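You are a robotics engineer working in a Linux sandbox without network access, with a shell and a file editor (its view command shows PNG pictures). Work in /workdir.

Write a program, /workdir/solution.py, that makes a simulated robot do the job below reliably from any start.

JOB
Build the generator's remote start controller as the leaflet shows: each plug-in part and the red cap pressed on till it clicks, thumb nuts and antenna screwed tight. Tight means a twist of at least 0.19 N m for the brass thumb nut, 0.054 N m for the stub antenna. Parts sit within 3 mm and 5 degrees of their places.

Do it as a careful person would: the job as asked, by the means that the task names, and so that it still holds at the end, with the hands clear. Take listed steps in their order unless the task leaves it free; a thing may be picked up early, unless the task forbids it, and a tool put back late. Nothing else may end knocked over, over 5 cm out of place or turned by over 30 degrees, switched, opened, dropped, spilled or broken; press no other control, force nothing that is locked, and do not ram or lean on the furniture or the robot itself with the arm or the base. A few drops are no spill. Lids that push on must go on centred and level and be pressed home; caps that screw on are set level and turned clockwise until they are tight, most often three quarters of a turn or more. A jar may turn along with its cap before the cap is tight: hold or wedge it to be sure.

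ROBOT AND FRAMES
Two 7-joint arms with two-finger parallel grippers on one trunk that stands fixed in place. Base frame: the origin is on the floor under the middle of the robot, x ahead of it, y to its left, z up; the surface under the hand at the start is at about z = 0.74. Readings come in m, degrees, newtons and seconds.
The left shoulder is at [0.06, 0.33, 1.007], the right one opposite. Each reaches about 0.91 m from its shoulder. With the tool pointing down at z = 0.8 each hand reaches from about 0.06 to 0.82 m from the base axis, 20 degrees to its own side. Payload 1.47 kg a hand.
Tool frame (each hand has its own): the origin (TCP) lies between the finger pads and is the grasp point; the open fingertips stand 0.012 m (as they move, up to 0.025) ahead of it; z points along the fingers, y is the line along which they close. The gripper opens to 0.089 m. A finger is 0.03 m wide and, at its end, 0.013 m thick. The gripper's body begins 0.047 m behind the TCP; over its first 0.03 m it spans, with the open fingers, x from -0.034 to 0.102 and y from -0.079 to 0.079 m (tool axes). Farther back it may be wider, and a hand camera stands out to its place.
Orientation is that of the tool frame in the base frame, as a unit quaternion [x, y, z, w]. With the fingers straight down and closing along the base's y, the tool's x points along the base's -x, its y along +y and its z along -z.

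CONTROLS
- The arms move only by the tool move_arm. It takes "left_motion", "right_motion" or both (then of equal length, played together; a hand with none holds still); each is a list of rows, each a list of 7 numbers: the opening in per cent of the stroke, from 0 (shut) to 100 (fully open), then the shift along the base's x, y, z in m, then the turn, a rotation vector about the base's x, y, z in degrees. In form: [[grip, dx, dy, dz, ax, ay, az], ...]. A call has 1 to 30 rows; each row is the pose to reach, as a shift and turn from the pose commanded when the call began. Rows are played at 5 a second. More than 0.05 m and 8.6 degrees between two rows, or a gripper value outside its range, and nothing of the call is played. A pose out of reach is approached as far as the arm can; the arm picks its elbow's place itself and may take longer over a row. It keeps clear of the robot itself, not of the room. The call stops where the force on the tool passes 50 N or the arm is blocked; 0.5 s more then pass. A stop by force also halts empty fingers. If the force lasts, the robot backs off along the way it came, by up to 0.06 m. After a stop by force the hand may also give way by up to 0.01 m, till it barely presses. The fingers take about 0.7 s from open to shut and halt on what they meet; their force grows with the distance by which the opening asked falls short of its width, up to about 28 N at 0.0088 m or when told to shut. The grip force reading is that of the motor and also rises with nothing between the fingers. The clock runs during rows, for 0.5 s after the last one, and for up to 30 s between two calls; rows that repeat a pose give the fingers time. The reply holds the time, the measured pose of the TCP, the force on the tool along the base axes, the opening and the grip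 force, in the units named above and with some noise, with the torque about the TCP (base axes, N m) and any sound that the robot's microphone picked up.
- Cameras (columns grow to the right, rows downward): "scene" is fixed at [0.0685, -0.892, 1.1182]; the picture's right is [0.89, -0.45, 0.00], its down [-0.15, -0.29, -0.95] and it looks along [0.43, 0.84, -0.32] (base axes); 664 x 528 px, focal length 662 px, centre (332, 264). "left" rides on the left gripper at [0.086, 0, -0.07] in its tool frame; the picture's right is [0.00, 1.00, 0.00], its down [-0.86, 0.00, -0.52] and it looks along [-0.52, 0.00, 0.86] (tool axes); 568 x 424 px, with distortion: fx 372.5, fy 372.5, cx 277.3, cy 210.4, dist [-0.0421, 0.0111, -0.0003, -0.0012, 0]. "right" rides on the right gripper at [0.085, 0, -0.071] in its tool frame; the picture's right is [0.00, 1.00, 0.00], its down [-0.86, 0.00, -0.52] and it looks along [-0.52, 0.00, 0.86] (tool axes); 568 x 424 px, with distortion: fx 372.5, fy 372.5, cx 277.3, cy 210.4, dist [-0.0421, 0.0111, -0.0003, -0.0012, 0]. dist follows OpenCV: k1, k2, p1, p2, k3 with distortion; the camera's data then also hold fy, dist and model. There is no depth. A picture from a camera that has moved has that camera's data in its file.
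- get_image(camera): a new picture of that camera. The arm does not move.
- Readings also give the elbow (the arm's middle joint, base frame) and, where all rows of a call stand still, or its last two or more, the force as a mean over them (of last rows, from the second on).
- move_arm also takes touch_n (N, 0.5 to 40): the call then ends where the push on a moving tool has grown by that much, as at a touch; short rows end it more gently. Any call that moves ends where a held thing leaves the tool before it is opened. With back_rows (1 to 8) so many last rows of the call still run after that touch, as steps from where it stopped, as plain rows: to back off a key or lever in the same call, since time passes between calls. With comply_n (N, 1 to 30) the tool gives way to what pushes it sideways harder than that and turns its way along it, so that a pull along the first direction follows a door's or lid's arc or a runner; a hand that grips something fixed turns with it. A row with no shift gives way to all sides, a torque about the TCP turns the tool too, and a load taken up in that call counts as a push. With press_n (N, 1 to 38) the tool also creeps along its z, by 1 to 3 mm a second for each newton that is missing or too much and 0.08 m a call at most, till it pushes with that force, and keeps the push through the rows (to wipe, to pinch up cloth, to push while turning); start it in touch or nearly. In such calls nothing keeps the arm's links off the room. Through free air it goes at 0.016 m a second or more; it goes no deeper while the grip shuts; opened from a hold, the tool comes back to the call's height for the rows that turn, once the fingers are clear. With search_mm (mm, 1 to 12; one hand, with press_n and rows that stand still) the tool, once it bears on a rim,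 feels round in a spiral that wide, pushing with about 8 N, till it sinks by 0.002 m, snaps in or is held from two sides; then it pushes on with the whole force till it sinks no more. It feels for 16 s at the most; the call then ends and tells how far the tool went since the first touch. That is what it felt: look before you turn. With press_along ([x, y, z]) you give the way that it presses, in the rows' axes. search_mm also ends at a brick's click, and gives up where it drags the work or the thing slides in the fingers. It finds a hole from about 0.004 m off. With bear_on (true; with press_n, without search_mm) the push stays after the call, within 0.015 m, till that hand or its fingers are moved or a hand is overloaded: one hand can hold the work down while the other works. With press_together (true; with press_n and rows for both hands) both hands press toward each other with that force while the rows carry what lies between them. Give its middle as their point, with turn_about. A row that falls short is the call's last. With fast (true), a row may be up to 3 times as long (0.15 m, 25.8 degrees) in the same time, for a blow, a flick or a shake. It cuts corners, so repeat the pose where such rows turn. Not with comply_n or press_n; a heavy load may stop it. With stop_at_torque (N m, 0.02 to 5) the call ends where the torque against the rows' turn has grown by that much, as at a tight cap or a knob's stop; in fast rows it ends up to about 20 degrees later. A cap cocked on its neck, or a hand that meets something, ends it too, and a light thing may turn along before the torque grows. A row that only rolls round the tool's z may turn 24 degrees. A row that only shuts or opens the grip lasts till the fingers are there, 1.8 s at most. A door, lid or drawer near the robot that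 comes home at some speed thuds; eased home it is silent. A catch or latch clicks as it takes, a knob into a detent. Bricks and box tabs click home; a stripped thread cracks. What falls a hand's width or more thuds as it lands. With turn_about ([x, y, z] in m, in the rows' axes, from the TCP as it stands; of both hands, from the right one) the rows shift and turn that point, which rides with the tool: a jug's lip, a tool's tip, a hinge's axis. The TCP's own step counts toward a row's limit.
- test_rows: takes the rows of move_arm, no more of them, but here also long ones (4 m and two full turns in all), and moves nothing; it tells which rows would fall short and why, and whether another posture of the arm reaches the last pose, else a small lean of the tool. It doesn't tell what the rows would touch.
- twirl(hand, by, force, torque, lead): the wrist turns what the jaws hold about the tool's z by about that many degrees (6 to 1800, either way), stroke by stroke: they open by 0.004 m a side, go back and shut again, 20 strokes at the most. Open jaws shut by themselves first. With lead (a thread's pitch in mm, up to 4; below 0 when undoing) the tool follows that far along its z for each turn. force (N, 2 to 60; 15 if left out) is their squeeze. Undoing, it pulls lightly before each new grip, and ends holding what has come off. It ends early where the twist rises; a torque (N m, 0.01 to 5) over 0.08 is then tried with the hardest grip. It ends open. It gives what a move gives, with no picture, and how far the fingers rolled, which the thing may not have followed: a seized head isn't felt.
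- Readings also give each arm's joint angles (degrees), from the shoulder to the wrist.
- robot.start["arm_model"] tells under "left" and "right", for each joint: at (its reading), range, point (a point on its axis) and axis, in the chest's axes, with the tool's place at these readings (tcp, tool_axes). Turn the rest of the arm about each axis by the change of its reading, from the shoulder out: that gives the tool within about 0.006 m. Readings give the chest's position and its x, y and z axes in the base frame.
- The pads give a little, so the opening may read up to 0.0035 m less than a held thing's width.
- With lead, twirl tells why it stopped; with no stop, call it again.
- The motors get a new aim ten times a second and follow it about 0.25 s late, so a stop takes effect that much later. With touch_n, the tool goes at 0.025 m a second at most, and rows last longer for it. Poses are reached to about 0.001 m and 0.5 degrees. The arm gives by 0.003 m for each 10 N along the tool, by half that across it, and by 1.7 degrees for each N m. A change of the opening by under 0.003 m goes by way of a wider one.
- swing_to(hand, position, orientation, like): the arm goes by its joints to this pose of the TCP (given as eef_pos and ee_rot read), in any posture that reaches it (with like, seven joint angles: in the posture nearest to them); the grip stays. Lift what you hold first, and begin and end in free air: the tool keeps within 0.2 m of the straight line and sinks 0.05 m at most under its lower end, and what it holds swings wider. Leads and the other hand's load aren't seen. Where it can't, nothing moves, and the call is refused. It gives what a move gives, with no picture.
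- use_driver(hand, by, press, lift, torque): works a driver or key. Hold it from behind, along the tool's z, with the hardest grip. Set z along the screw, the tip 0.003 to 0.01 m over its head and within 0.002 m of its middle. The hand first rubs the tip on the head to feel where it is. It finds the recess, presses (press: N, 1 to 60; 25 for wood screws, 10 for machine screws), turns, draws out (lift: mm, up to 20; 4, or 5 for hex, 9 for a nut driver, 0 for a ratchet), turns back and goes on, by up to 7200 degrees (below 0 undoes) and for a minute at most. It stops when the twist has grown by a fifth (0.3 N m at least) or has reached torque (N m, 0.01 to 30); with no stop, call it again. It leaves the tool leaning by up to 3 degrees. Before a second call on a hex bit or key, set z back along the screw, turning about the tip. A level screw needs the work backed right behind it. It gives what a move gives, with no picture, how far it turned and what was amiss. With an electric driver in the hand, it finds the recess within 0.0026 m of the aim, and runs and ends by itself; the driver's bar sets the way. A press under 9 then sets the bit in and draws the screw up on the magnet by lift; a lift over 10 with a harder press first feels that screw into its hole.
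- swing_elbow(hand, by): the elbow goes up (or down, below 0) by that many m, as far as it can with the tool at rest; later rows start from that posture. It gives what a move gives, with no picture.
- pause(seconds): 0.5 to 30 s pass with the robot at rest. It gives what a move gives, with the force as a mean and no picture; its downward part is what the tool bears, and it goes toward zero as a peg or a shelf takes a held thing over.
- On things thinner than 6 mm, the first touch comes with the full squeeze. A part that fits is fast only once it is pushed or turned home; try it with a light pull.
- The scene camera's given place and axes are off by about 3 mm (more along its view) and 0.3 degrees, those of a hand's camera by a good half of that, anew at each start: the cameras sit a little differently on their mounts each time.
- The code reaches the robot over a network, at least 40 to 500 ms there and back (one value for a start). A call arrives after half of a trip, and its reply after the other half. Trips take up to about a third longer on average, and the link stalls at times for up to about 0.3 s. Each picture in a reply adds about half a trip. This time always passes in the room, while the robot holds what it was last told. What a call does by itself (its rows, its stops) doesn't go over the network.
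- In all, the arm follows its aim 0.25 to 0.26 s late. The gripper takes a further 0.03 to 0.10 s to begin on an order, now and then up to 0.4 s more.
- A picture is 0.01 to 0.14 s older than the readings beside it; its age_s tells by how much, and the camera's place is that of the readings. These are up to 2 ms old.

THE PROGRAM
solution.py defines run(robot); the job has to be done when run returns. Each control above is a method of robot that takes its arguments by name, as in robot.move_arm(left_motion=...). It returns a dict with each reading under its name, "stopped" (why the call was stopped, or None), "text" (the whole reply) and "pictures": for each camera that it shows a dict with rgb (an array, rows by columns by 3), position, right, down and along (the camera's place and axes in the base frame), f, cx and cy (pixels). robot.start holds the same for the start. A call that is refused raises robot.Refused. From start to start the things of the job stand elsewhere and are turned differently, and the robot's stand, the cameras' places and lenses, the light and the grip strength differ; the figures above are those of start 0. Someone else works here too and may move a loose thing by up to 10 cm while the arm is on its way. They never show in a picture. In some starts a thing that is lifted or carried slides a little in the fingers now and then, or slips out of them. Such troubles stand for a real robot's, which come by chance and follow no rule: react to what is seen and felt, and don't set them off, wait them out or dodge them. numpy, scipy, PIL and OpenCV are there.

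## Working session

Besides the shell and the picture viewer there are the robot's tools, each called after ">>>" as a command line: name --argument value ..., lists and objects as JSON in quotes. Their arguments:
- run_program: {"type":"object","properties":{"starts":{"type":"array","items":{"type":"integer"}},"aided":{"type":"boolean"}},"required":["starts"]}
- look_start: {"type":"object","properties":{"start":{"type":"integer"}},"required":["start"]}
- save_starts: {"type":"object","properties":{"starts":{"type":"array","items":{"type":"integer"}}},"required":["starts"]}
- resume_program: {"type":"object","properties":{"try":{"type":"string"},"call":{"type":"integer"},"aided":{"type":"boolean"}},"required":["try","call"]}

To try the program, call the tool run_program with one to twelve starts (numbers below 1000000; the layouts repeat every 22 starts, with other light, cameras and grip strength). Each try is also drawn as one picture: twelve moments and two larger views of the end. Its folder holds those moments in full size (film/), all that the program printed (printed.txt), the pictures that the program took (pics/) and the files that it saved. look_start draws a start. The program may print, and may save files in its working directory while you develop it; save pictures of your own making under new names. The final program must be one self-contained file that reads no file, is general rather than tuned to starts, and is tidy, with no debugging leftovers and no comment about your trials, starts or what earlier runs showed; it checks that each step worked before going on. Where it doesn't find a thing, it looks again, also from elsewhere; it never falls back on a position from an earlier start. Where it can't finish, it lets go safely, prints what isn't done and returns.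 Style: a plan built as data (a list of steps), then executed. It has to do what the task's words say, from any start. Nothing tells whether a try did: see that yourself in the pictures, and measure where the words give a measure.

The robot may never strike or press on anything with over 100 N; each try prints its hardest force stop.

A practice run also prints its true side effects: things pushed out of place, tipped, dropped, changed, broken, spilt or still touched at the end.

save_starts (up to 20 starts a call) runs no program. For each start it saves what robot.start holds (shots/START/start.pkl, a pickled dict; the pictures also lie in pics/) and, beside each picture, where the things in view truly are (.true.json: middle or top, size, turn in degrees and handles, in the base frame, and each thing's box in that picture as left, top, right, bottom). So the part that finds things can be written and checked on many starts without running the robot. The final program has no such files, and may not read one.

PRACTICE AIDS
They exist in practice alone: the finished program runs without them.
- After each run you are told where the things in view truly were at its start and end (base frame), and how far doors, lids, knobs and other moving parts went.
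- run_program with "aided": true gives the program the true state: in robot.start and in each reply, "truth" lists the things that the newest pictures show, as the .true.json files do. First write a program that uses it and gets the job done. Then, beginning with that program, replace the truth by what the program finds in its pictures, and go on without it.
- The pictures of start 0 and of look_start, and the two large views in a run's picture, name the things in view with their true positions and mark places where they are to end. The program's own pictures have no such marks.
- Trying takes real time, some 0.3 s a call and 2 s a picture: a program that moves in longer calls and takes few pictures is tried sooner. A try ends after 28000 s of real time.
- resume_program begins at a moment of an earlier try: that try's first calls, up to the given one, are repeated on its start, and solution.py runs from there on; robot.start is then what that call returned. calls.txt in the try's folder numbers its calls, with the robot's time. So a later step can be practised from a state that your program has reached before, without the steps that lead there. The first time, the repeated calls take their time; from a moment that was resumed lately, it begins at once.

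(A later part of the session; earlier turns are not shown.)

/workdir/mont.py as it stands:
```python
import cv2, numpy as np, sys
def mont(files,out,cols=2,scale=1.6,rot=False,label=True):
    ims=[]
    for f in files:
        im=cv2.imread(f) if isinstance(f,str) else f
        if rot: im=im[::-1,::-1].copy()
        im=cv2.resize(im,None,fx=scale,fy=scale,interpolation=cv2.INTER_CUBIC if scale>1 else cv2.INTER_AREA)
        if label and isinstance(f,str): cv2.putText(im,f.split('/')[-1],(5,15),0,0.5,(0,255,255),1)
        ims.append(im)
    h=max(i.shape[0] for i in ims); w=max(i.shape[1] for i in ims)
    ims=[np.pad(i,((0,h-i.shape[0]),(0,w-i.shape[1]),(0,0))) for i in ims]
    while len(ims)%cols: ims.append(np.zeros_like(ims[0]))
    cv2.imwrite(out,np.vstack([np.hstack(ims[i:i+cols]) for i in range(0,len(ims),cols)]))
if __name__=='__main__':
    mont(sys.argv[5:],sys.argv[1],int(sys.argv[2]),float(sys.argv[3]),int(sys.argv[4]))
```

>>> run_program --starts '[0,19,17,16,21,20]' --aided true

```text
start 0: the program ran to its end; ended at 66 s after 40 calls; force stops 0; side effects: none; picture: runs/005_start0/film.png
truly, at the start (base frame, m): circuit board middle [0.454, 0.464, 0.755], turned -179.0 degrees; clear cover middle [0.725, 0.062, 0.785], turned -87.0 degrees; cube relay middle [0.647, -0.394, 0.76], turned -2.0 degrees; cube relay middle [0.721, -0.15, 0.76], turned -165.0 degrees; cube relay middle [0.615, 0.061, 0.754], turned 87.0 degrees; cube relay middle [0.502, -0.438, 0.76], turned 30.0 degrees; yellow blade fuse middle [0.377, -0.125, 0.744], turned -155.0 degrees; green blade fuse middle [0.672, -0.228, 0.744], turned 120.0 degrees; red blade fuse middle [0.383, -0.293, 0.744], turned -179.0 degrees; blue blade fuse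 middle [0.468, -0.409, 0.744], turned -158.0 degrees; green terminal block middle [0.715, -0.227, 0.753], turned 114.0 degrees; orange terminal block middle [0.709, -0.306, 0.753], turned -39.0 degrees; blue wireless module middle [0.404, -0.443, 0.75], turned -158.0 degrees; red timer module middle [0.659, -0.346, 0.75], turned -101.0 degrees; stub antenna middle [0.669, 0.423, 0.8], turned -88.0 degrees; red mushroom cap middle [0.736, 0.469, 0.752], turned 96.0 degrees
truly, at the end (base frame, m): circuit board middle [0.454, 0.464, 0.755], turned -179.0 degrees; clear cover middle [0.725, 0.062, 0.785], turned -87.0 degrees; cube relay middle [0.647, -0.394, 0.76], turned -2.0 degrees; cube relay middle [0.721, -0.15, 0.76], turned -165.0 degrees; cube relay middle [0.615, 0.061, 0.754], turned 87.0 degrees; cube relay middle [0.502, -0.438, 0.76], turned 30.0 degrees; yellow blade fuse middle [0.377, -0.125, 0.744], turned -155.0 degrees; green blade fuse middle [0.672, -0.228, 0.744], turned 120.0 degrees; red blade fuse middle [0.383, -0.293, 0.744], turned -179.0 degrees; blue blade fuse middle [0.468, -0.409, 0.744], turned -158.0 degrees; green terminal block middle [0.715, -0.227, 0.753], turned 114.0 degrees; orange terminal block middle [0.709, -0.306, 0.753], turned -39.0 degrees; blue wireless module middle [0.404, -0.443, 0.75], turned -158.0 degrees; red timer module middle [0.659, -0.346, 0.75], turned -101.0 degrees; red mushroom cap middle [0.736, 0.469, 0.752], turned 96.0 degrees; brass thumb nut middle [0.661, 0.326, 0.766], turned 41.0 degrees

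start 19: the program ran to its end; ended at 58 s after 24 calls; force stops 0; side effects: none; picture: runs/005_start19/film.png
truly, at the start (base frame, m): circuit board middle [0.511, 0.363, 0.755], turned -77.0 degrees; clear cover middle [0.773, -0.003, 0.785], turned -90.0 degrees; cube relay middle [0.53, -0.192, 0.758], turned -180.0 degrees; cube relay middle [0.773, -0.201, 0.76], turned -157.0 degrees; cube relay middle [0.703, -0.288, 0.76], turned -102.0 degrees; cube relay middle [0.683, -0.479, 0.76], turned -28.0 degrees; yellow blade fuse middle [0.715, -0.187, 0.744], turned -51.0 degrees; green blade fuse middle [0.418, -0.13, 0.744], turned -81.0 degrees; red blade fuse middle [0.436, -0.209, 0.744], turned 158.0 degrees; blue blade fuse middle [0.407, 0.034, 0.744], turned -10.0 degrees; green terminal block middle [0.567, -0.47, 0.747], turned -26.0 degrees; orange terminal block middle [0.562, -0.502, 0.753], turned -177.0 degrees; blue wireless module middle [0.474, -0.154, 0.762], turned -28.0 degrees; red timer module middle [0.427, -0.454, 0.75], turned -57.0 degrees; stub antenna middle [0.715, 0.391, 0.8], turned -81.0 degrees; red mushroom cap middle [0.816, 0.405, 0.752], turned 24.0 degrees
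truly, at the end (base frame, m): circuit board middle [0.511, 0.363, 0.755], turned -77.0 degrees; clear cover middle [0.773, -0.003, 0.785], turned -90.0 degrees; cube relay middle [0.53, -0.192, 0.758], turned -180.0 degrees; cube relay middle [0.773, -0.201, 0.76], turned -157.0 degrees; cube relay middle [0.703, -0.288, 0.76], turned -102.0 degrees; cube relay middle [0.683, -0.479, 0.76], turned -28.0 degrees; yellow blade fuse middle [0.715, -0.187, 0.744], turned -51.0 degrees; green blade fuse middle [0.418, -0.13, 0.744], turned -81.0 degrees; red blade fuse middle [0.436, -0.209, 0.744], turned 158.0 degrees; blue blade fuse middle [0.407, 0.034, 0.744], turned -10.0 degrees; green terminal block middle [0.567, -0.47, 0.747], turned -26.0 degrees; orange terminal block middle [0.562, -0.502, 0.753], turned -177.0 degrees; blue wireless module middle [0.474, -0.154, 0.762], turned -28.0 degrees; red timer module middle [0.427, -0.454, 0.75], turned -57.0 degrees; stub antenna middle [0.715, 0.391, 0.8], turned -81.0 degrees; red mushroom cap middle [0.816, 0.405, 0.752], turned 24.0 degrees

start 17: the program ran to its end; ended at 63 s after 30 calls; force stops 0; side effects: none; picture: runs/005_start17/film.png
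truly, at the start (base frame, m): circuit board middle [0.312, 0.278, 0.755], turned -170.0 degrees; clear cover middle [0.565, 0.0, 0.785], turned -90.0 degrees; cube relay middle [0.31, -0.502, 0.76], turned 14.0 degrees; cube relay middle [0.342, -0.203, 0.76], turned -89.0 degrees; cube relay middle [0.587, -0.187, 0.76], turned 99.0 degrees; cube relay middle [0.242, -0.481, 0.76], turned 105.0 degrees; yellow blade fuse middle [0.225, -0.318, 0.744], turned 83.0 degrees; green blade fuse middle [0.416, -0.484, 0.744], turned -116.0 degrees; red blade fuse middle [0.573, -0.413, 0.744], turned 115.0 degrees; blue blade fuse middle [0.518, -0.286, 0.744], turned 39.0 degrees; green terminal block middle [0.504, -0.44, 0.753], turned 76.0 degrees; orange terminal block middle [0.224, -0.206, 0.753], turned 18.0 degrees; blue wireless module middle [0.584, -0.278, 0.75], turned 61.0 degrees; red timer module middle [0.273, -0.161, 0.762], turned 111.0 degrees; stub antenna middle [0.532, 0.369, 0.8], turned -89.0 degrees; red mushroom cap middle [0.498, 0.154, 0.752], turned 117.0 degrees
truly, at the end (base frame, m): circuit board middle [0.312, 0.278, 0.755], turned -170.0 degrees; clear cover middle [0.569, 0.002, 0.785], turned -91.0 degrees; cube relay middle [0.31, -0.502, 0.76], turned 14.0 degrees; cube relay middle [0.342, -0.203, 0.76], turned -89.0 degrees; cube relay middle [0.587, -0.187, 0.76], turned 99.0 degrees; cube relay middle [0.242, -0.481, 0.76], turned 105.0 degrees; yellow blade fuse middle [0.225, -0.318, 0.744], turned 83.0 degrees; green blade fuse middle [0.416, -0.484, 0.744], turned -116.0 degrees; red blade fuse middle [0.573, -0.413, 0.744], turned 115.0 degrees; blue blade fuse middle [0.518, -0.286, 0.744], turned 39.0 degrees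; green terminal block middle [0.504, -0.44, 0.753], turned 76.0 degrees; orange terminal block middle [0.224, -0.206, 0.753], turned 18.0 degrees; blue wireless module middle [0.584, -0.278, 0.75], turned 61.0 degrees; red timer module middle [0.273, -0.161, 0.762], turned 111.0 degrees; stub antenna middle [0.532, 0.369, 0.8], turned -89.0 degrees; red mushroom cap middle [0.498, 0.154, 0.752], turned 117.0 degrees

start 16: the program ran to its end; ended at 45 s after 21 calls; force stops 0; side effects: none; picture: runs/005_start16/film.png
truly, at the start (base frame, m): circuit board middle [0.485, 0.441, 0.755], turned 95.0 degrees; clear cover middle [0.722, 0.039, 0.785], turned -93.0 degrees; cube relay middle [0.369, -0.294, 0.76], turned 33.0 degrees; cube relay middle [0.399, -0.439, 0.751], turned 156.0 degrees; cube relay middle [0.645, -0.181, 0.76], turned 118.0 degrees; cube relay middle [0.735, -0.224, 0.76], turned -154.0 degrees; yellow blade fuse middle [0.64, -0.347, 0.744], turned -63.0 degrees; green blade fuse middle [0.372, 0.018, 0.744], turned -41.0 degrees; red blade fuse middle [0.384, -0.226, 0.744], turned 0.0 degrees; blue blade fuse middle [0.762, -0.296, 0.744], turned -135.0 degrees; green terminal block middle [0.491, -0.146, 0.747], turned -173.0 degrees; orange terminal block middle [0.505, -0.448, 0.753], turned -40.0 degrees; blue wireless module middle [0.703, -0.326, 0.75], turned 170.0 degrees; red timer module middle [0.399, -0.152, 0.751], turned -167.0 degrees; stub antenna middle [0.694, 0.465, 0.8], turned -68.0 degrees; red mushroom cap middle [0.646, 0.499, 0.77], turned 132.0 degrees
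truly, at the end (base frame, m): circuit board middle [0.485, 0.441, 0.755], turned 95.0 degrees; clear cover middle [0.722, 0.039, 0.785], turned -93.0 degrees; cube relay middle [0.369, -0.294, 0.76], turned 33.0 degrees; cube relay middle [0.399, -0.439, 0.751], turned 156.0 degrees; cube relay middle [0.645, -0.181, 0.76], turned 118.0 degrees; cube relay middle [0.735, -0.224, 0.76], turned -154.0 degrees; yellow blade fuse middle [0.64, -0.347, 0.744], turned -63.0 degrees; green blade fuse middle [0.372, 0.018, 0.744], turned -41.0 degrees; red blade fuse middle [0.384, -0.226, 0.744], turned 0.0 degrees; blue blade fuse middle [0.762, -0.296, 0.744], turned -135.0 degrees; green terminal block middle [0.491, -0.146, 0.747], turned -173.0 degrees; orange terminal block middle [0.505, -0.448, 0.753], turned -40.0 degrees; blue wireless module middle [0.703, -0.326, 0.75], turned 170.0 degrees; red timer module middle [0.399, -0.152, 0.751], turned -167.0 degrees; stub antenna middle [0.694, 0.465, 0.8], turned -68.0 degrees; red mushroom cap middle [0.646, 0.499, 0.77], turned 132.0 degrees

start 21: the program ran to its end; ended at 35 s after 20 calls; force stops 0; side effects: none; picture: runs/005_start21/film.png
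truly, at the start (base frame, m): circuit board middle [0.432, 0.337, 0.755], turned 97.0 degrees; clear cover middle [0.687, 0.001, 0.785], turned -90.0 degrees; cube relay middle [0.563, -0.472, 0.76], turned 94.0 degrees; cube relay middle [0.644, -0.246, 0.76], turned 172.0 degrees; cube relay middle [0.322, -0.33, 0.751], turned 88.0 degrees; cube relay middle [0.426, -0.49, 0.76], turned 59.0 degrees; yellow blade fuse middle [0.35, -0.43, 0.744], turned 21.0 degrees; green blade fuse middle [0.553, -0.149, 0.75], turned 180.0 degrees; red blade fuse middle [0.746, -0.22, 0.744], turned 162.0 degrees; blue blade fuse middle [0.343, -0.266, 0.744], turned 139.0 degrees; green terminal block middle [0.594, -0.01, 0.753], turned -87.0 degrees; orange terminal block middle [0.643, -0.296, 0.753], turned 112.0 degrees; blue wireless module middle [0.357, -0.364, 0.757], turned -39.0 degrees; red timer module middle [0.487, -0.127, 0.762], turned -120.0 degrees; stub antenna middle [0.716, 0.36, 0.8], turned -114.0 degrees; red mushroom cap middle [0.499, 0.006, 0.77], turned 154.0 degrees
truly, at the end (base frame, m): circuit board middle [0.432, 0.337, 0.755], turned 97.0 degrees; clear cover middle [0.734, 0.03, 0.785], turned -88.0 degrees; cube relay middle [0.563, -0.472, 0.76], turned 94.0 degrees; cube relay middle [0.644, -0.246, 0.76], turned 172.0 degrees; cube relay middle [0.322, -0.33, 0.751], turned 88.0 degrees; cube relay middle [0.426, -0.49, 0.76], turned 59.0 degrees; yellow blade fuse middle [0.35, -0.43, 0.744], turned 21.0 degrees; green blade fuse middle [0.553, -0.149, 0.75], turned 180.0 degrees; red blade fuse middle [0.746, -0.22, 0.744], turned 162.0 degrees; blue blade fuse middle [0.343, -0.266, 0.744], turned 139.0 degrees; green terminal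 block middle [0.565, -0.007, 0.753], turned -104.0 degrees; orange terminal block middle [0.643, -0.296, 0.753], turned 112.0 degrees; blue wireless module middle [0.357, -0.364, 0.757], turned -39.0 degrees; red timer module middle [0.487, -0.127, 0.762], turned -120.0 degrees; stub antenna middle [0.716, 0.36, 0.8], turned -114.0 degrees; red mushroom cap middle [0.499, 0.006, 0.77], turned 154.0 degrees

start 20: the program ran to its end; ended at 198 s after 138 calls; force stops 4, the hardest at 50 N; side effects: none; picture: runs/005_start20/film.png
truly, at the start (base frame, m): circuit board middle [0.512, 0.356, 0.755], turned -81.0 degrees; clear cover middle [0.772, 0.004, 0.785], turned -91.0 degrees; cube relay middle [0.697, -0.198, 0.76], turned -157.0 degrees; cube relay middle [0.772, -0.247, 0.76], turned 25.0 degrees; cube relay middle [0.751, -0.351, 0.76], turned 147.0 degrees; cube relay middle [0.692, -0.432, 0.76], turned -13.0 degrees; yellow blade fuse middle [0.71, -0.276, 0.744], turned -130.0 degrees; green blade fuse middle [0.468, -0.194, 0.744], turned 175.0 degrees; red blade fuse middle [0.552, -0.494, 0.744], turned -77.0 degrees; blue blade fuse middle [0.628, -0.196, 0.744], turned 104.0 degrees; green terminal block middle [0.578, -0.143, 0.765], turned -113.0 degrees; orange terminal block middle [0.562, -0.199, 0.753], turned -75.0 degrees; blue wireless module middle [0.483, -0.13, 0.762], turned 158.0 degrees; red timer module middle [0.695, -0.381, 0.75], turned 81.0 degrees; stub antenna middle [0.707, 0.383, 0.8], turned -86.0 degrees; red mushroom cap middle [0.789, 0.256, 0.752], turned -110.0 degrees
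truly, at the end (base frame, m): circuit board middle [0.512, 0.356, 0.755], turned -81.0 degrees; clear cover middle [0.772, 0.004, 0.785], turned -91.0 degrees; cube relay middle [0.697, -0.198, 0.76], turned -157.0 degrees; cube relay middle [0.772, -0.247, 0.76], turned 25.0 degrees; cube relay middle [0.751, -0.351, 0.76], turned 147.0 degrees; cube relay middle [0.693, -0.43, 0.76], turned -13.0 degrees; yellow blade fuse middle [0.71, -0.276, 0.744], turned -130.0 degrees; green blade fuse middle [0.468, -0.194, 0.744], turned 175.0 degrees; red blade fuse middle [0.552, -0.494, 0.744], turned -77.0 degrees; blue blade fuse middle [0.628, -0.196, 0.744], turned 104.0 degrees; green terminal block middle [0.577, -0.143, 0.765], turned -113.0 degrees; orange terminal block middle [0.562, -0.195, 0.753], turned -75.0 degrees; blue wireless module middle [0.482, -0.129, 0.762], turned 158.0 degrees; red timer module middle [0.695, -0.38, 0.75], turned 78.0 degrees; stub antenna middle [0.707, 0.383, 0.8], turned -86.0 degrees; red mushroom cap middle [0.789, 0.256, 0.752], turned -110.0 degrees
```

```bash
cd /workdir; grep -n -E "^move|refused|stopp|force" runs/005_start20/log.txt | cut -c1-260 | head -40; grep -c . runs/005_start20/log.txt;  ls runs/005_start20/pics/*.png | xargs -n1 basename | tr '\n' ' '; P=runs/005_start17/pics; python3 mont.py v/a.png 2 1.6 1 $(ls $P/*.png | grep -v 000_ | head -6)
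```

```text
3:move right 12.9 None p [0.692, -0.4325, 0.7893] F [-0.2, 1.1, 0.4] T [0.01, 0.02, -0.01] gap 0.0442 0.1 []
4:move right 14.2 None p [0.6919, -0.4328, 0.7893] F [0.5, 0.4, 0.2] T [0.0, -0.04, 0.0] gap 0.0218 28.1 []
5:move right 15.8 None p [0.692, -0.4328, 0.9108] F [0.3, 0.1, 0.7] T [-0.01, 0.01, 0.0] gap 0.0218 28.4 []
7:refused [ True] [[ -29.    4.   35.  138.   93.   85. -141.]] it found no way there; nothing moved
8:refused [False] [[ 39.  39.  30.  36. -25. 129. 137.]] it found no way there; nothing moved
26:move right 48.3 None p [0.6932, -0.4314, 0.7918] F [-0.6, -0.8, -0.7] T [-0.02, 0.02, 0.04] gap 0.0218 27.9 []
27:move right 49.5 None p [0.6926, -0.4315, 0.7913] F [0.4, 0.2, 0.3] T [-0.03, 0.02, 0.0] gap 0.0443 0.1 []
28:move right 50.9 None p [0.6926, -0.4308, 0.9102] F [0.5, 0.2, -0.3] T [0.01, 0.01, 0.01] gap 0.0443 0.1 []
30:move right 54.0 None p [0.5516, -0.4938, 0.7663] F [0.0, 0.1, -0.1] T [0.0, 0.01, -0.03] gap 0.0443 0.1 []
31:move right 55.3 None p [0.5512, -0.4936, 0.766] F [-0.5, 0.0, 0.0] T [-0.03, 0.0, -0.03] gap 0.0295 27.5 []
32:move right 56.8 None p [0.5521, -0.4931, 0.8867] F [0.2, -0.3, 0.2] T [0.05, 0.01, 0.02] gap 0.0295 28.3 []
34:refused [ True] [[ -29.    4.   35.  138.   93.   85. -141.]] it found no way there; nothing moved
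48:move right 77.0 None p [0.5519, -0.4939, 0.7666] F [-0.7, -0.6, -0.4] T [0.03, 0.01, 0.02] gap 0.0295 28.5 []
49:move right 78.1 None p [0.552, -0.4939, 0.7666] F [0.8, 0.2, -0.2] T [0.01, 0.01, 0.03] gap 0.0445 0.1 []
50:move right 79.5 None p [0.5514, -0.4944, 0.8856] F [-0.8, -0.3, -0.3] T [-0.02, -0.03, -0.02] gap 0.0445 0.0 []
52:move right 82.3 None p [0.5639, -0.2006, 0.7833] F [-0.9, 1.1, 4.3] T [-0.1, 0.09, -0.03] gap 0.0449 0.8 []
53:move right 83.6 None p [0.5643, -0.2001, 0.7851] F [-1.5, -0.1, 9.9] T [-0.06, 0.11, -0.04] gap 0.0147 28.4 []
54:move right 85.0 None p [0.5624, -0.1998, 0.9002] F [-0.8, 0.8, -0.5] T [0.01, 0.02, 0.0] gap 0.0147 28.0 []
56:refused [ True] [[ -29.    4.   35.  138.   93.   85. -141.]] it found no way there; nothing moved
70:move right 105.6 None p [0.5627, -0.197, 0.785] F [-1.9, -0.6, 9.4] T [-0.17, 0.13, -0.04] gap 0.0151 27.5 []
71:move right 107.1 None p [0.5623, -0.1972, 0.7849] F [-0.5, -0.2, -0.8] T [0.03, 0.02, 0.01] gap 0.0439 0.1 []
72:move right 108.4 None p [0.562, -0.1979, 0.9022] F [-0.3, 0.0, -0.9] T [0.04, 0.01, 0.02] gap 0.0439 0.0 []
74:move right 111.6 None p [0.6971, -0.379, 0.7832] F [-4.8, 0.9, 19.4] T [0.06, 0.66, 0.02] gap 0.0455 5.2 []
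75:move right 112.7 stopped in row 1 (right hand): the force on the tool passed its limit at 50 N (the readings are from after the stop); the commanded pose is now the measured one p [0.6978, -0.3792, 0.7822] F [-1.9, 0.5, 3.6] T [0.05, 0.05, -0.02] gap 0.0158
76:move right 114.2 None p [0.698, -0.379, 0.9006] F [0.0, -0.5, 0.1] T [0.01, 0.03, 0.05] gap 0.0 22.6 ['stops so far: 1, the hardest at 50 N']
92:move right 139.4 stopped in row 4 (right hand): the force on the tool passed its limit at 50 N (the readings are from after the stop); the commanded pose is now the measured one p [0.6956, -0.3798, 0.7853] F [-0.4, 0.2, 2.0] T [-0.07, 0.02, 0.02] gap 0.0 22
93:move right 140.7 None p [0.6955, -0.3798, 0.7853] F [0.2, -0.5, 0.3] T [0.04, -0.01, 0.02] gap 0.0439 0.0 ['stops so far: 2, the hardest at 50 N']
94:move right 142.0 None p [0.6949, -0.379, 0.9038] F [0.7, 0.1, -0.6] T [0.01, -0.01, 0.01] gap 0.0439 0.1 ['stops so far: 2, the hardest at 50 N']
96:move right 145.4 stopped in row 3 (right hand): the force on the tool passed its limit at 50 N (the readings are from after the stop); the commanded pose is now the measured one p [0.4831, -0.1296, 0.7914] F [-1.8, 0.8, 3.6] T [0.14, 0.02, 0.03] gap 0.0439 
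97:move right 146.7 None p [0.4848, -0.1299, 0.7945] F [-1.7, 0.9, 7.3] T [0.06, 0.0, -0.01] gap 0.0182 27.8 ['stops so far: 3, the hardest at 50 N']
98:move right 148.4 None p [0.4834, -0.131, 0.9111] F [0.0, -0.2, 0.0] T [0.0, 0.03, 0.0] gap 0.0182 27.9 ['stops so far: 3, the hardest at 50 N']
100:refused [ True] [[ -29.    4.   35.  138.   93.   85. -141.]] it found no way there; nothing moved
114:move right 167.9 stopped in row 3 (right hand): the force on the tool passed its limit at 50 N (the readings are from after the stop); the commanded pose is now the measured one p [0.4838, -0.1295, 0.794] F [-0.2, -0.7, 1.7] T [-0.01, -0.04, -0.03] gap 0.0
115:move right 169.0 None p [0.4837, -0.1295, 0.7939] F [-0.7, 0.1, 0.0] T [0.0, -0.01, -0.01] gap 0.0439 0.1 ['stops so far: 4, the hardest at 50 N']
116:move right 170.4 None p [0.4836, -0.1284, 0.914] F [0.4, -0.1, 0.6] T [0.0, -0.02, 0.02] gap 0.0439 0.0 ['stops so far: 4, the hardest at 50 N']
118:move right 174.4 None p [0.5799, -0.1448, 0.7992] F [-3.4, -3.3, 12.5] T [-0.1, 0.53, 0.07] gap 0.0448 2.7 ['stops so far: 4, the hardest at 50 N']
119:move right 175.7 None p [0.5792, -0.1438, 0.7945] F [-1.5, -0.1, 6.1] T [-0.1, 0.06, 0.02] gap 0.015 27.6 ['stops so far: 4, the hardest at 50 N']
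120:move right 177.1 None p [0.5783, -0.1447, 0.913] F [0.1, -0.8, 0.5] T [0.01, 0.02, -0.01] gap 0.015 27.9 ['stops so far: 4, the hardest at 50 N']
122:refused [ True] [[ -29.    4.   35.  138.   93.   85. -141.]] it found no way there; nothing moved
129:refused [ True] [[-29.   4.  35. 138.  93.  85. -51.]] it found no way there; nothing moved
138
000_left.png 000_right.png 000_scene.png 008_right.png 013_left.png 016_left.png 018_left.png 020_left.png 023_left.png 026_left.png 028_left.png 030_left.png 041_right.png 045_left.png 047_left.png 049_left.png 052_left.png 054_left.png 056_left.png 067_right.png 071_left.png 073_left.png 075_left.png 078_left.png 080_left.png 082_left.png 093_right.png 097_left.png 099_left.png 101_left.png 104_left.png 106_left.png 109_left.png 119_right.png 123_left.png 125_left.png 127_left.png 129_left.png 132_left.png 134_left.png 144_right.png 148_left.png 150_left.png 152_left.png 154_left.png 156_left.png 159_left.png 
```

View /workdir/v/a.png

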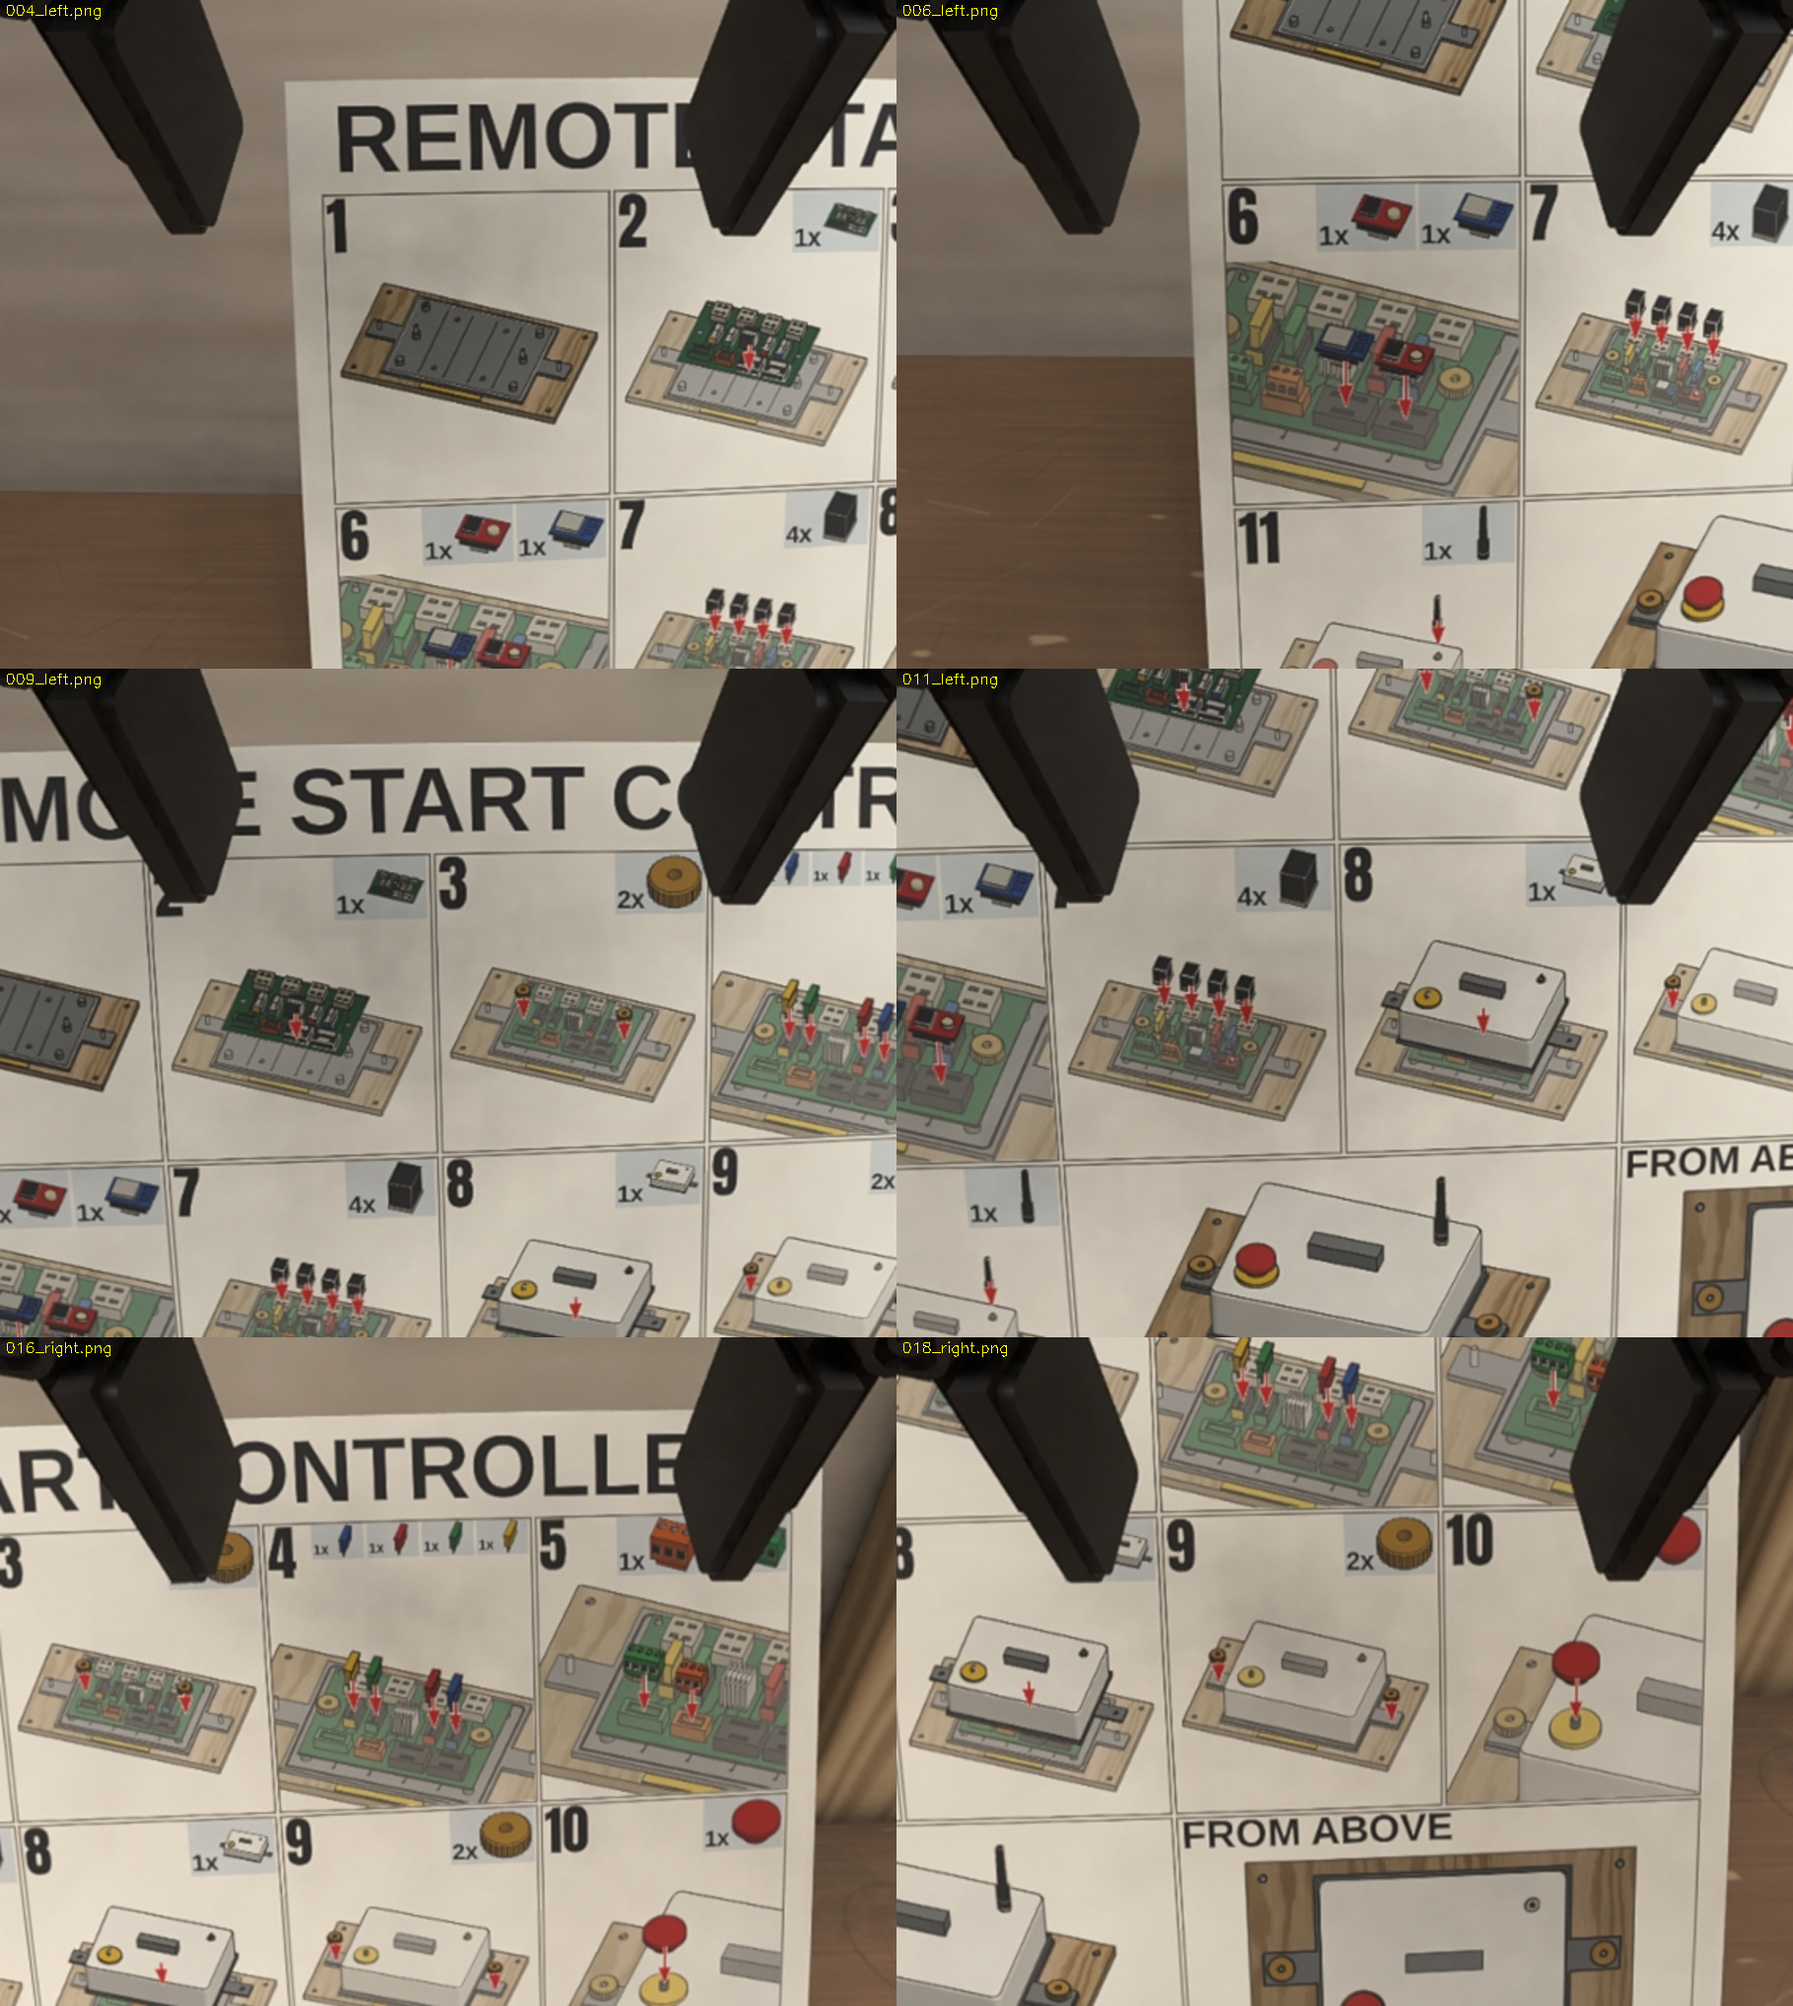

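```bash
cd /workdir; cat > crops.py <<'EOF'
import cv2,sys,glob
from mont import mont
def crops(files,out,half=90,scale=2.6,cols=4,c=(277,210),rot=True):
    ims=[]
    for f in files:
        im=cv2.imread(f)[max(0,c[1]-half):c[1]+half,c[0]-half:c[0]+half]
        if rot: im=im[::-1,::-1].copy()
        im=cv2.resize(im,None,fx=scale,fy=scale,interpolation=cv2.INTER_CUBIC)
        im=(255*(im/255.)**0.75).astype('uint8')
        cv2.putText(im,f.split('/')[-1][:-4],(5,15),0,0.5,(0,255,255),1); ims.append(im)
    mont(ims,out,cols,1)
EOF
python3 -c "
from crops import *
P='runs/005_start20/pics/'
crops([P+'%03d_left.png'%i for i in (18,20,23,26,28,30,45,47,49,52,54,56,71,73,75,78,80,82,148,150,152,154,156,159)],'v/a.png',half=80,scale=2,cols=6)
mont([P+'013_left.png',P+'016_left.png',P+'008_right.png',P+'041_right.png'],'v/b.png',2,1.2,1)
"
```

```text
(no output)
```

View /workdir/v/a.png

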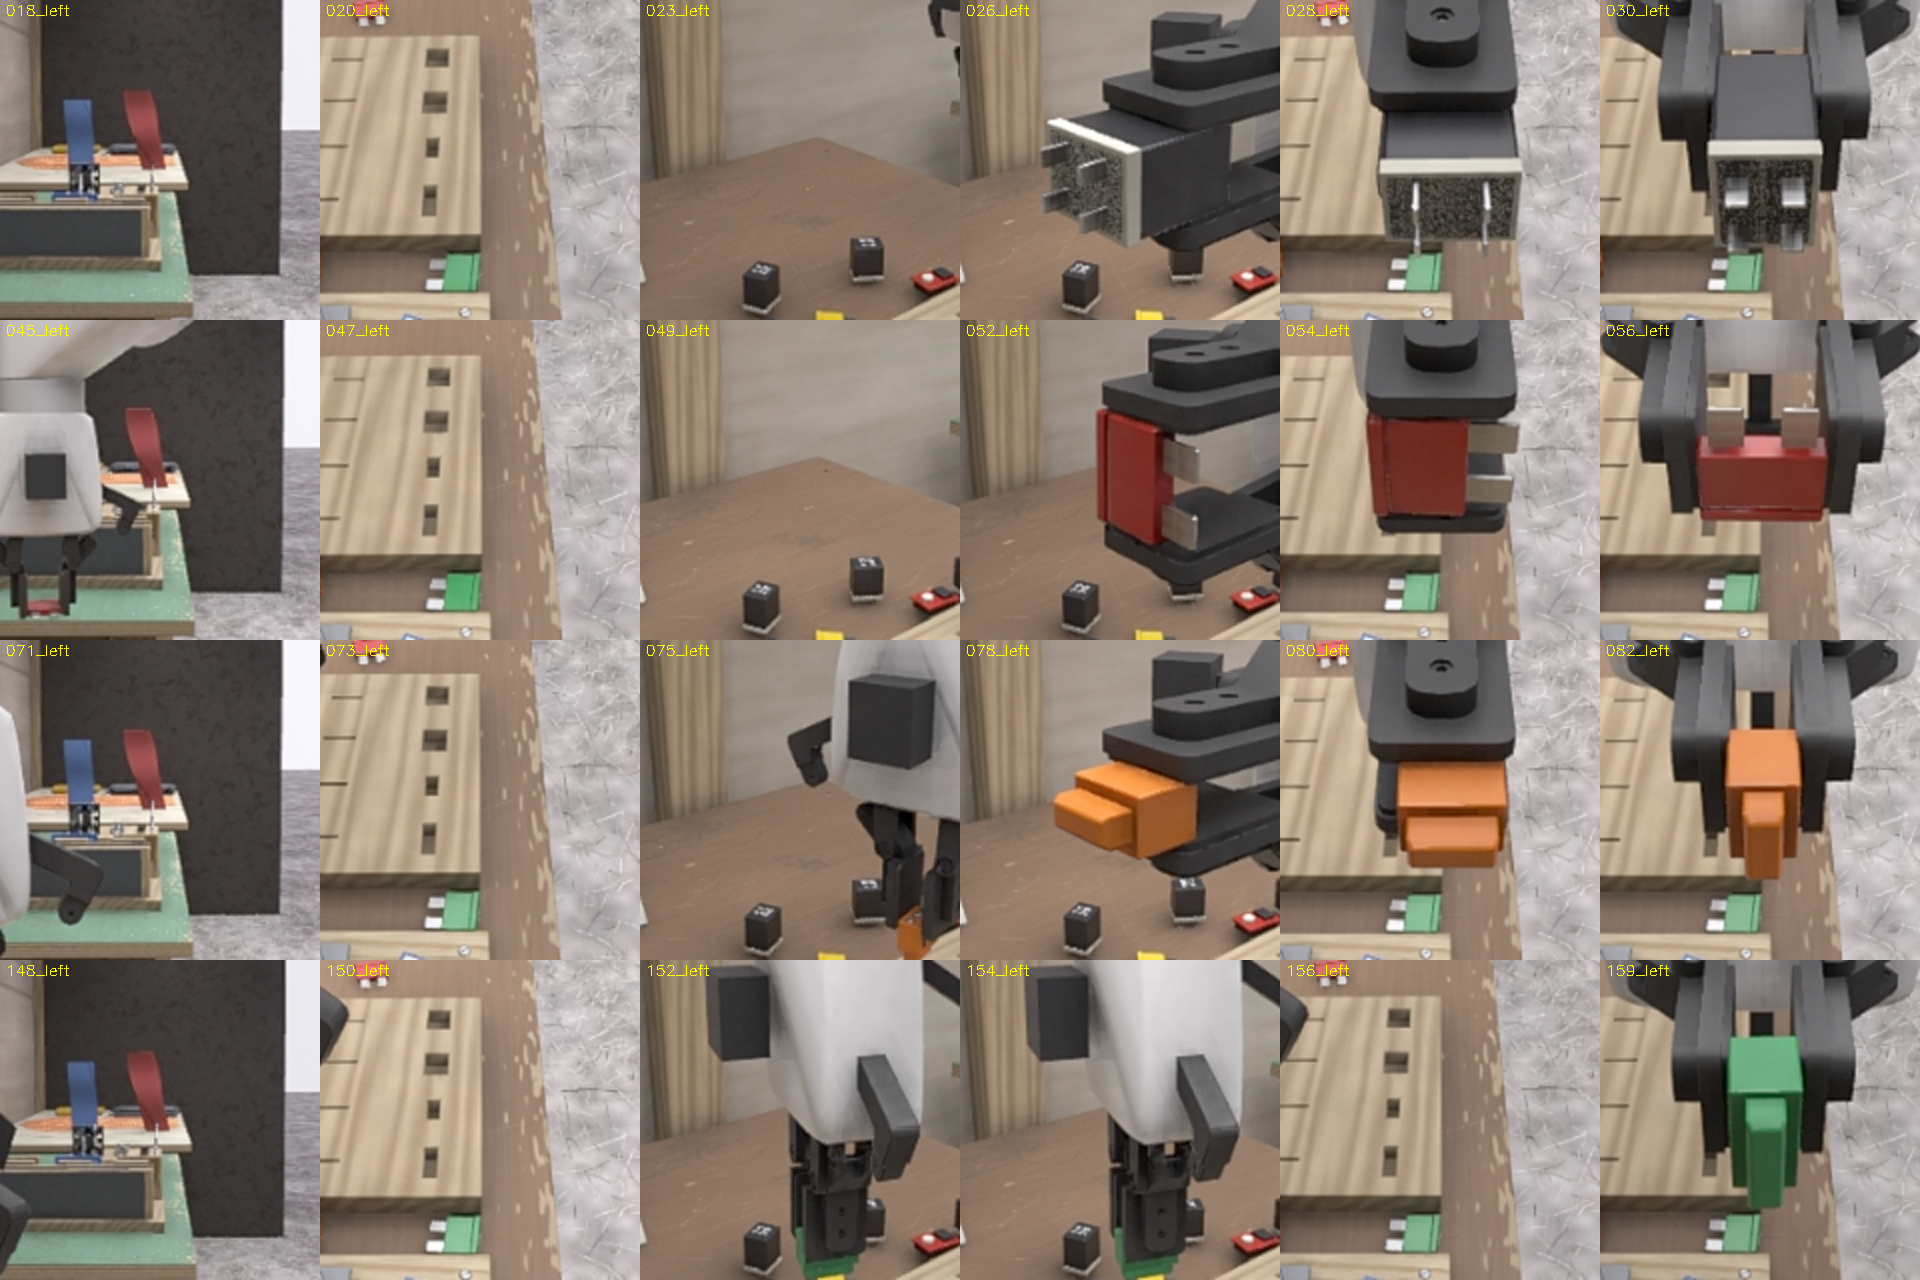

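View /workdir/v/b.png

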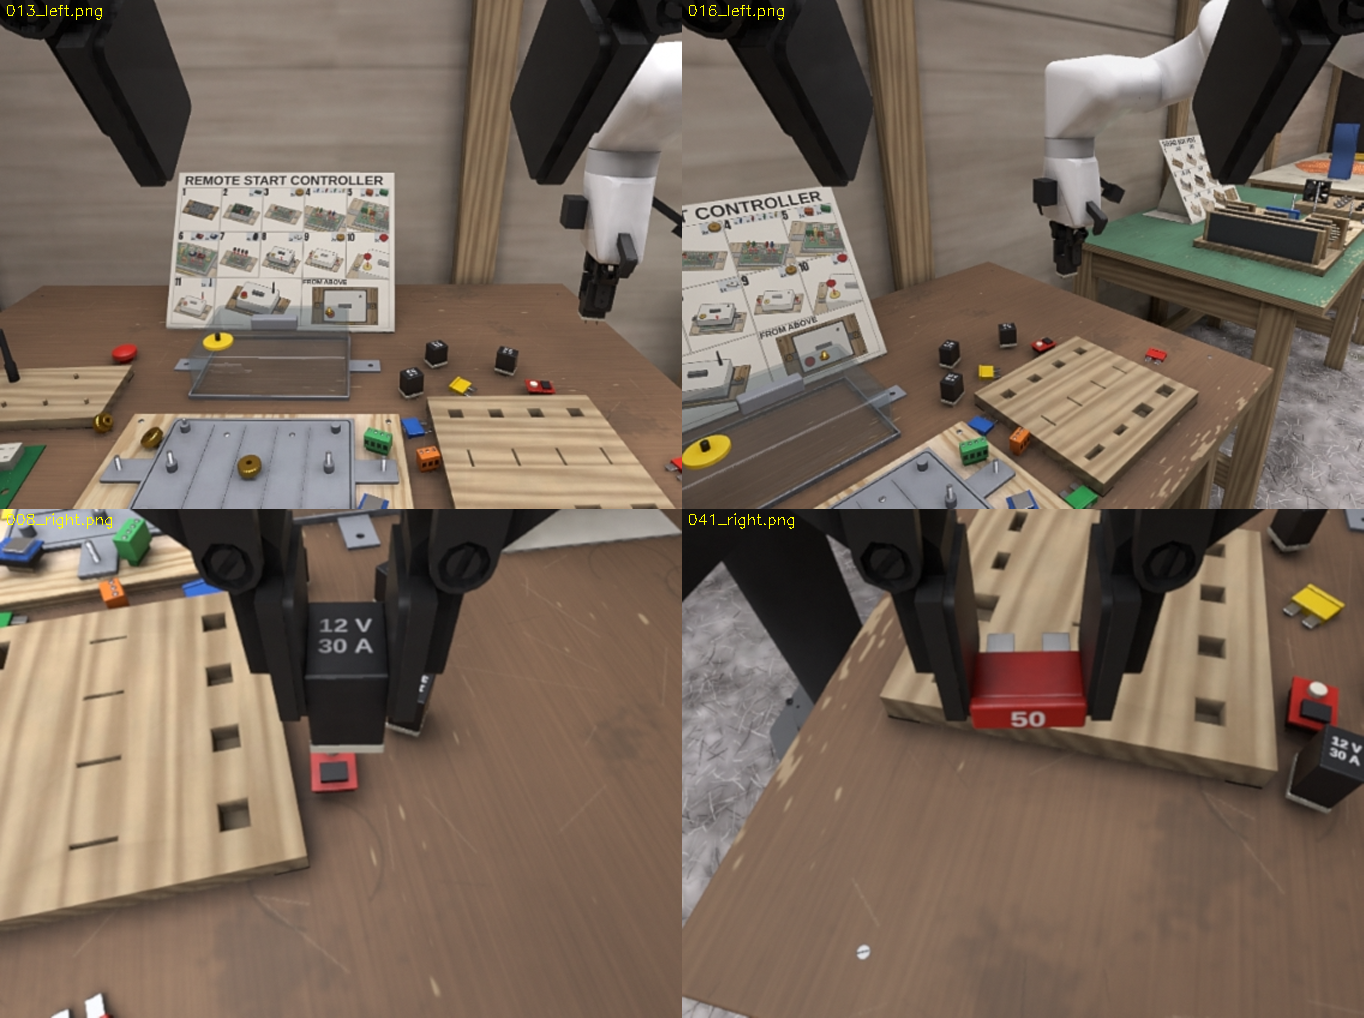

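```bash
cd /workdir; python3 -c "
from crops import *
g=lambda s:[f for f in sorted(glob.glob('runs/005_start%d/pics/*.png'%s)) if '000_' not in f]
print([f[-13:] for f in g(17)[6:]],[f[-13:] for f in g(21)])
crops(g(16)[:5]+g(21)[-5:]+g(17)[6:12]+g(16)[5:7],'v/a.png',half=64,scale=2.5,cols=6)
mont(g(19)[:6]+g(19)[-3:],'v/b.png',3,1.1,1)
"
```

```text
['/023_left.png', '/025_left.png', '/028_left.png', '/030_left.png', '/032_left.png', '/035_left.png', '/038_left.png'] ['005_right.png', '008_right.png', '010_right.png', '013_right.png', '016_right.png', '018_right.png', '020_right.png', '023_right.png', '025_right.png']
```

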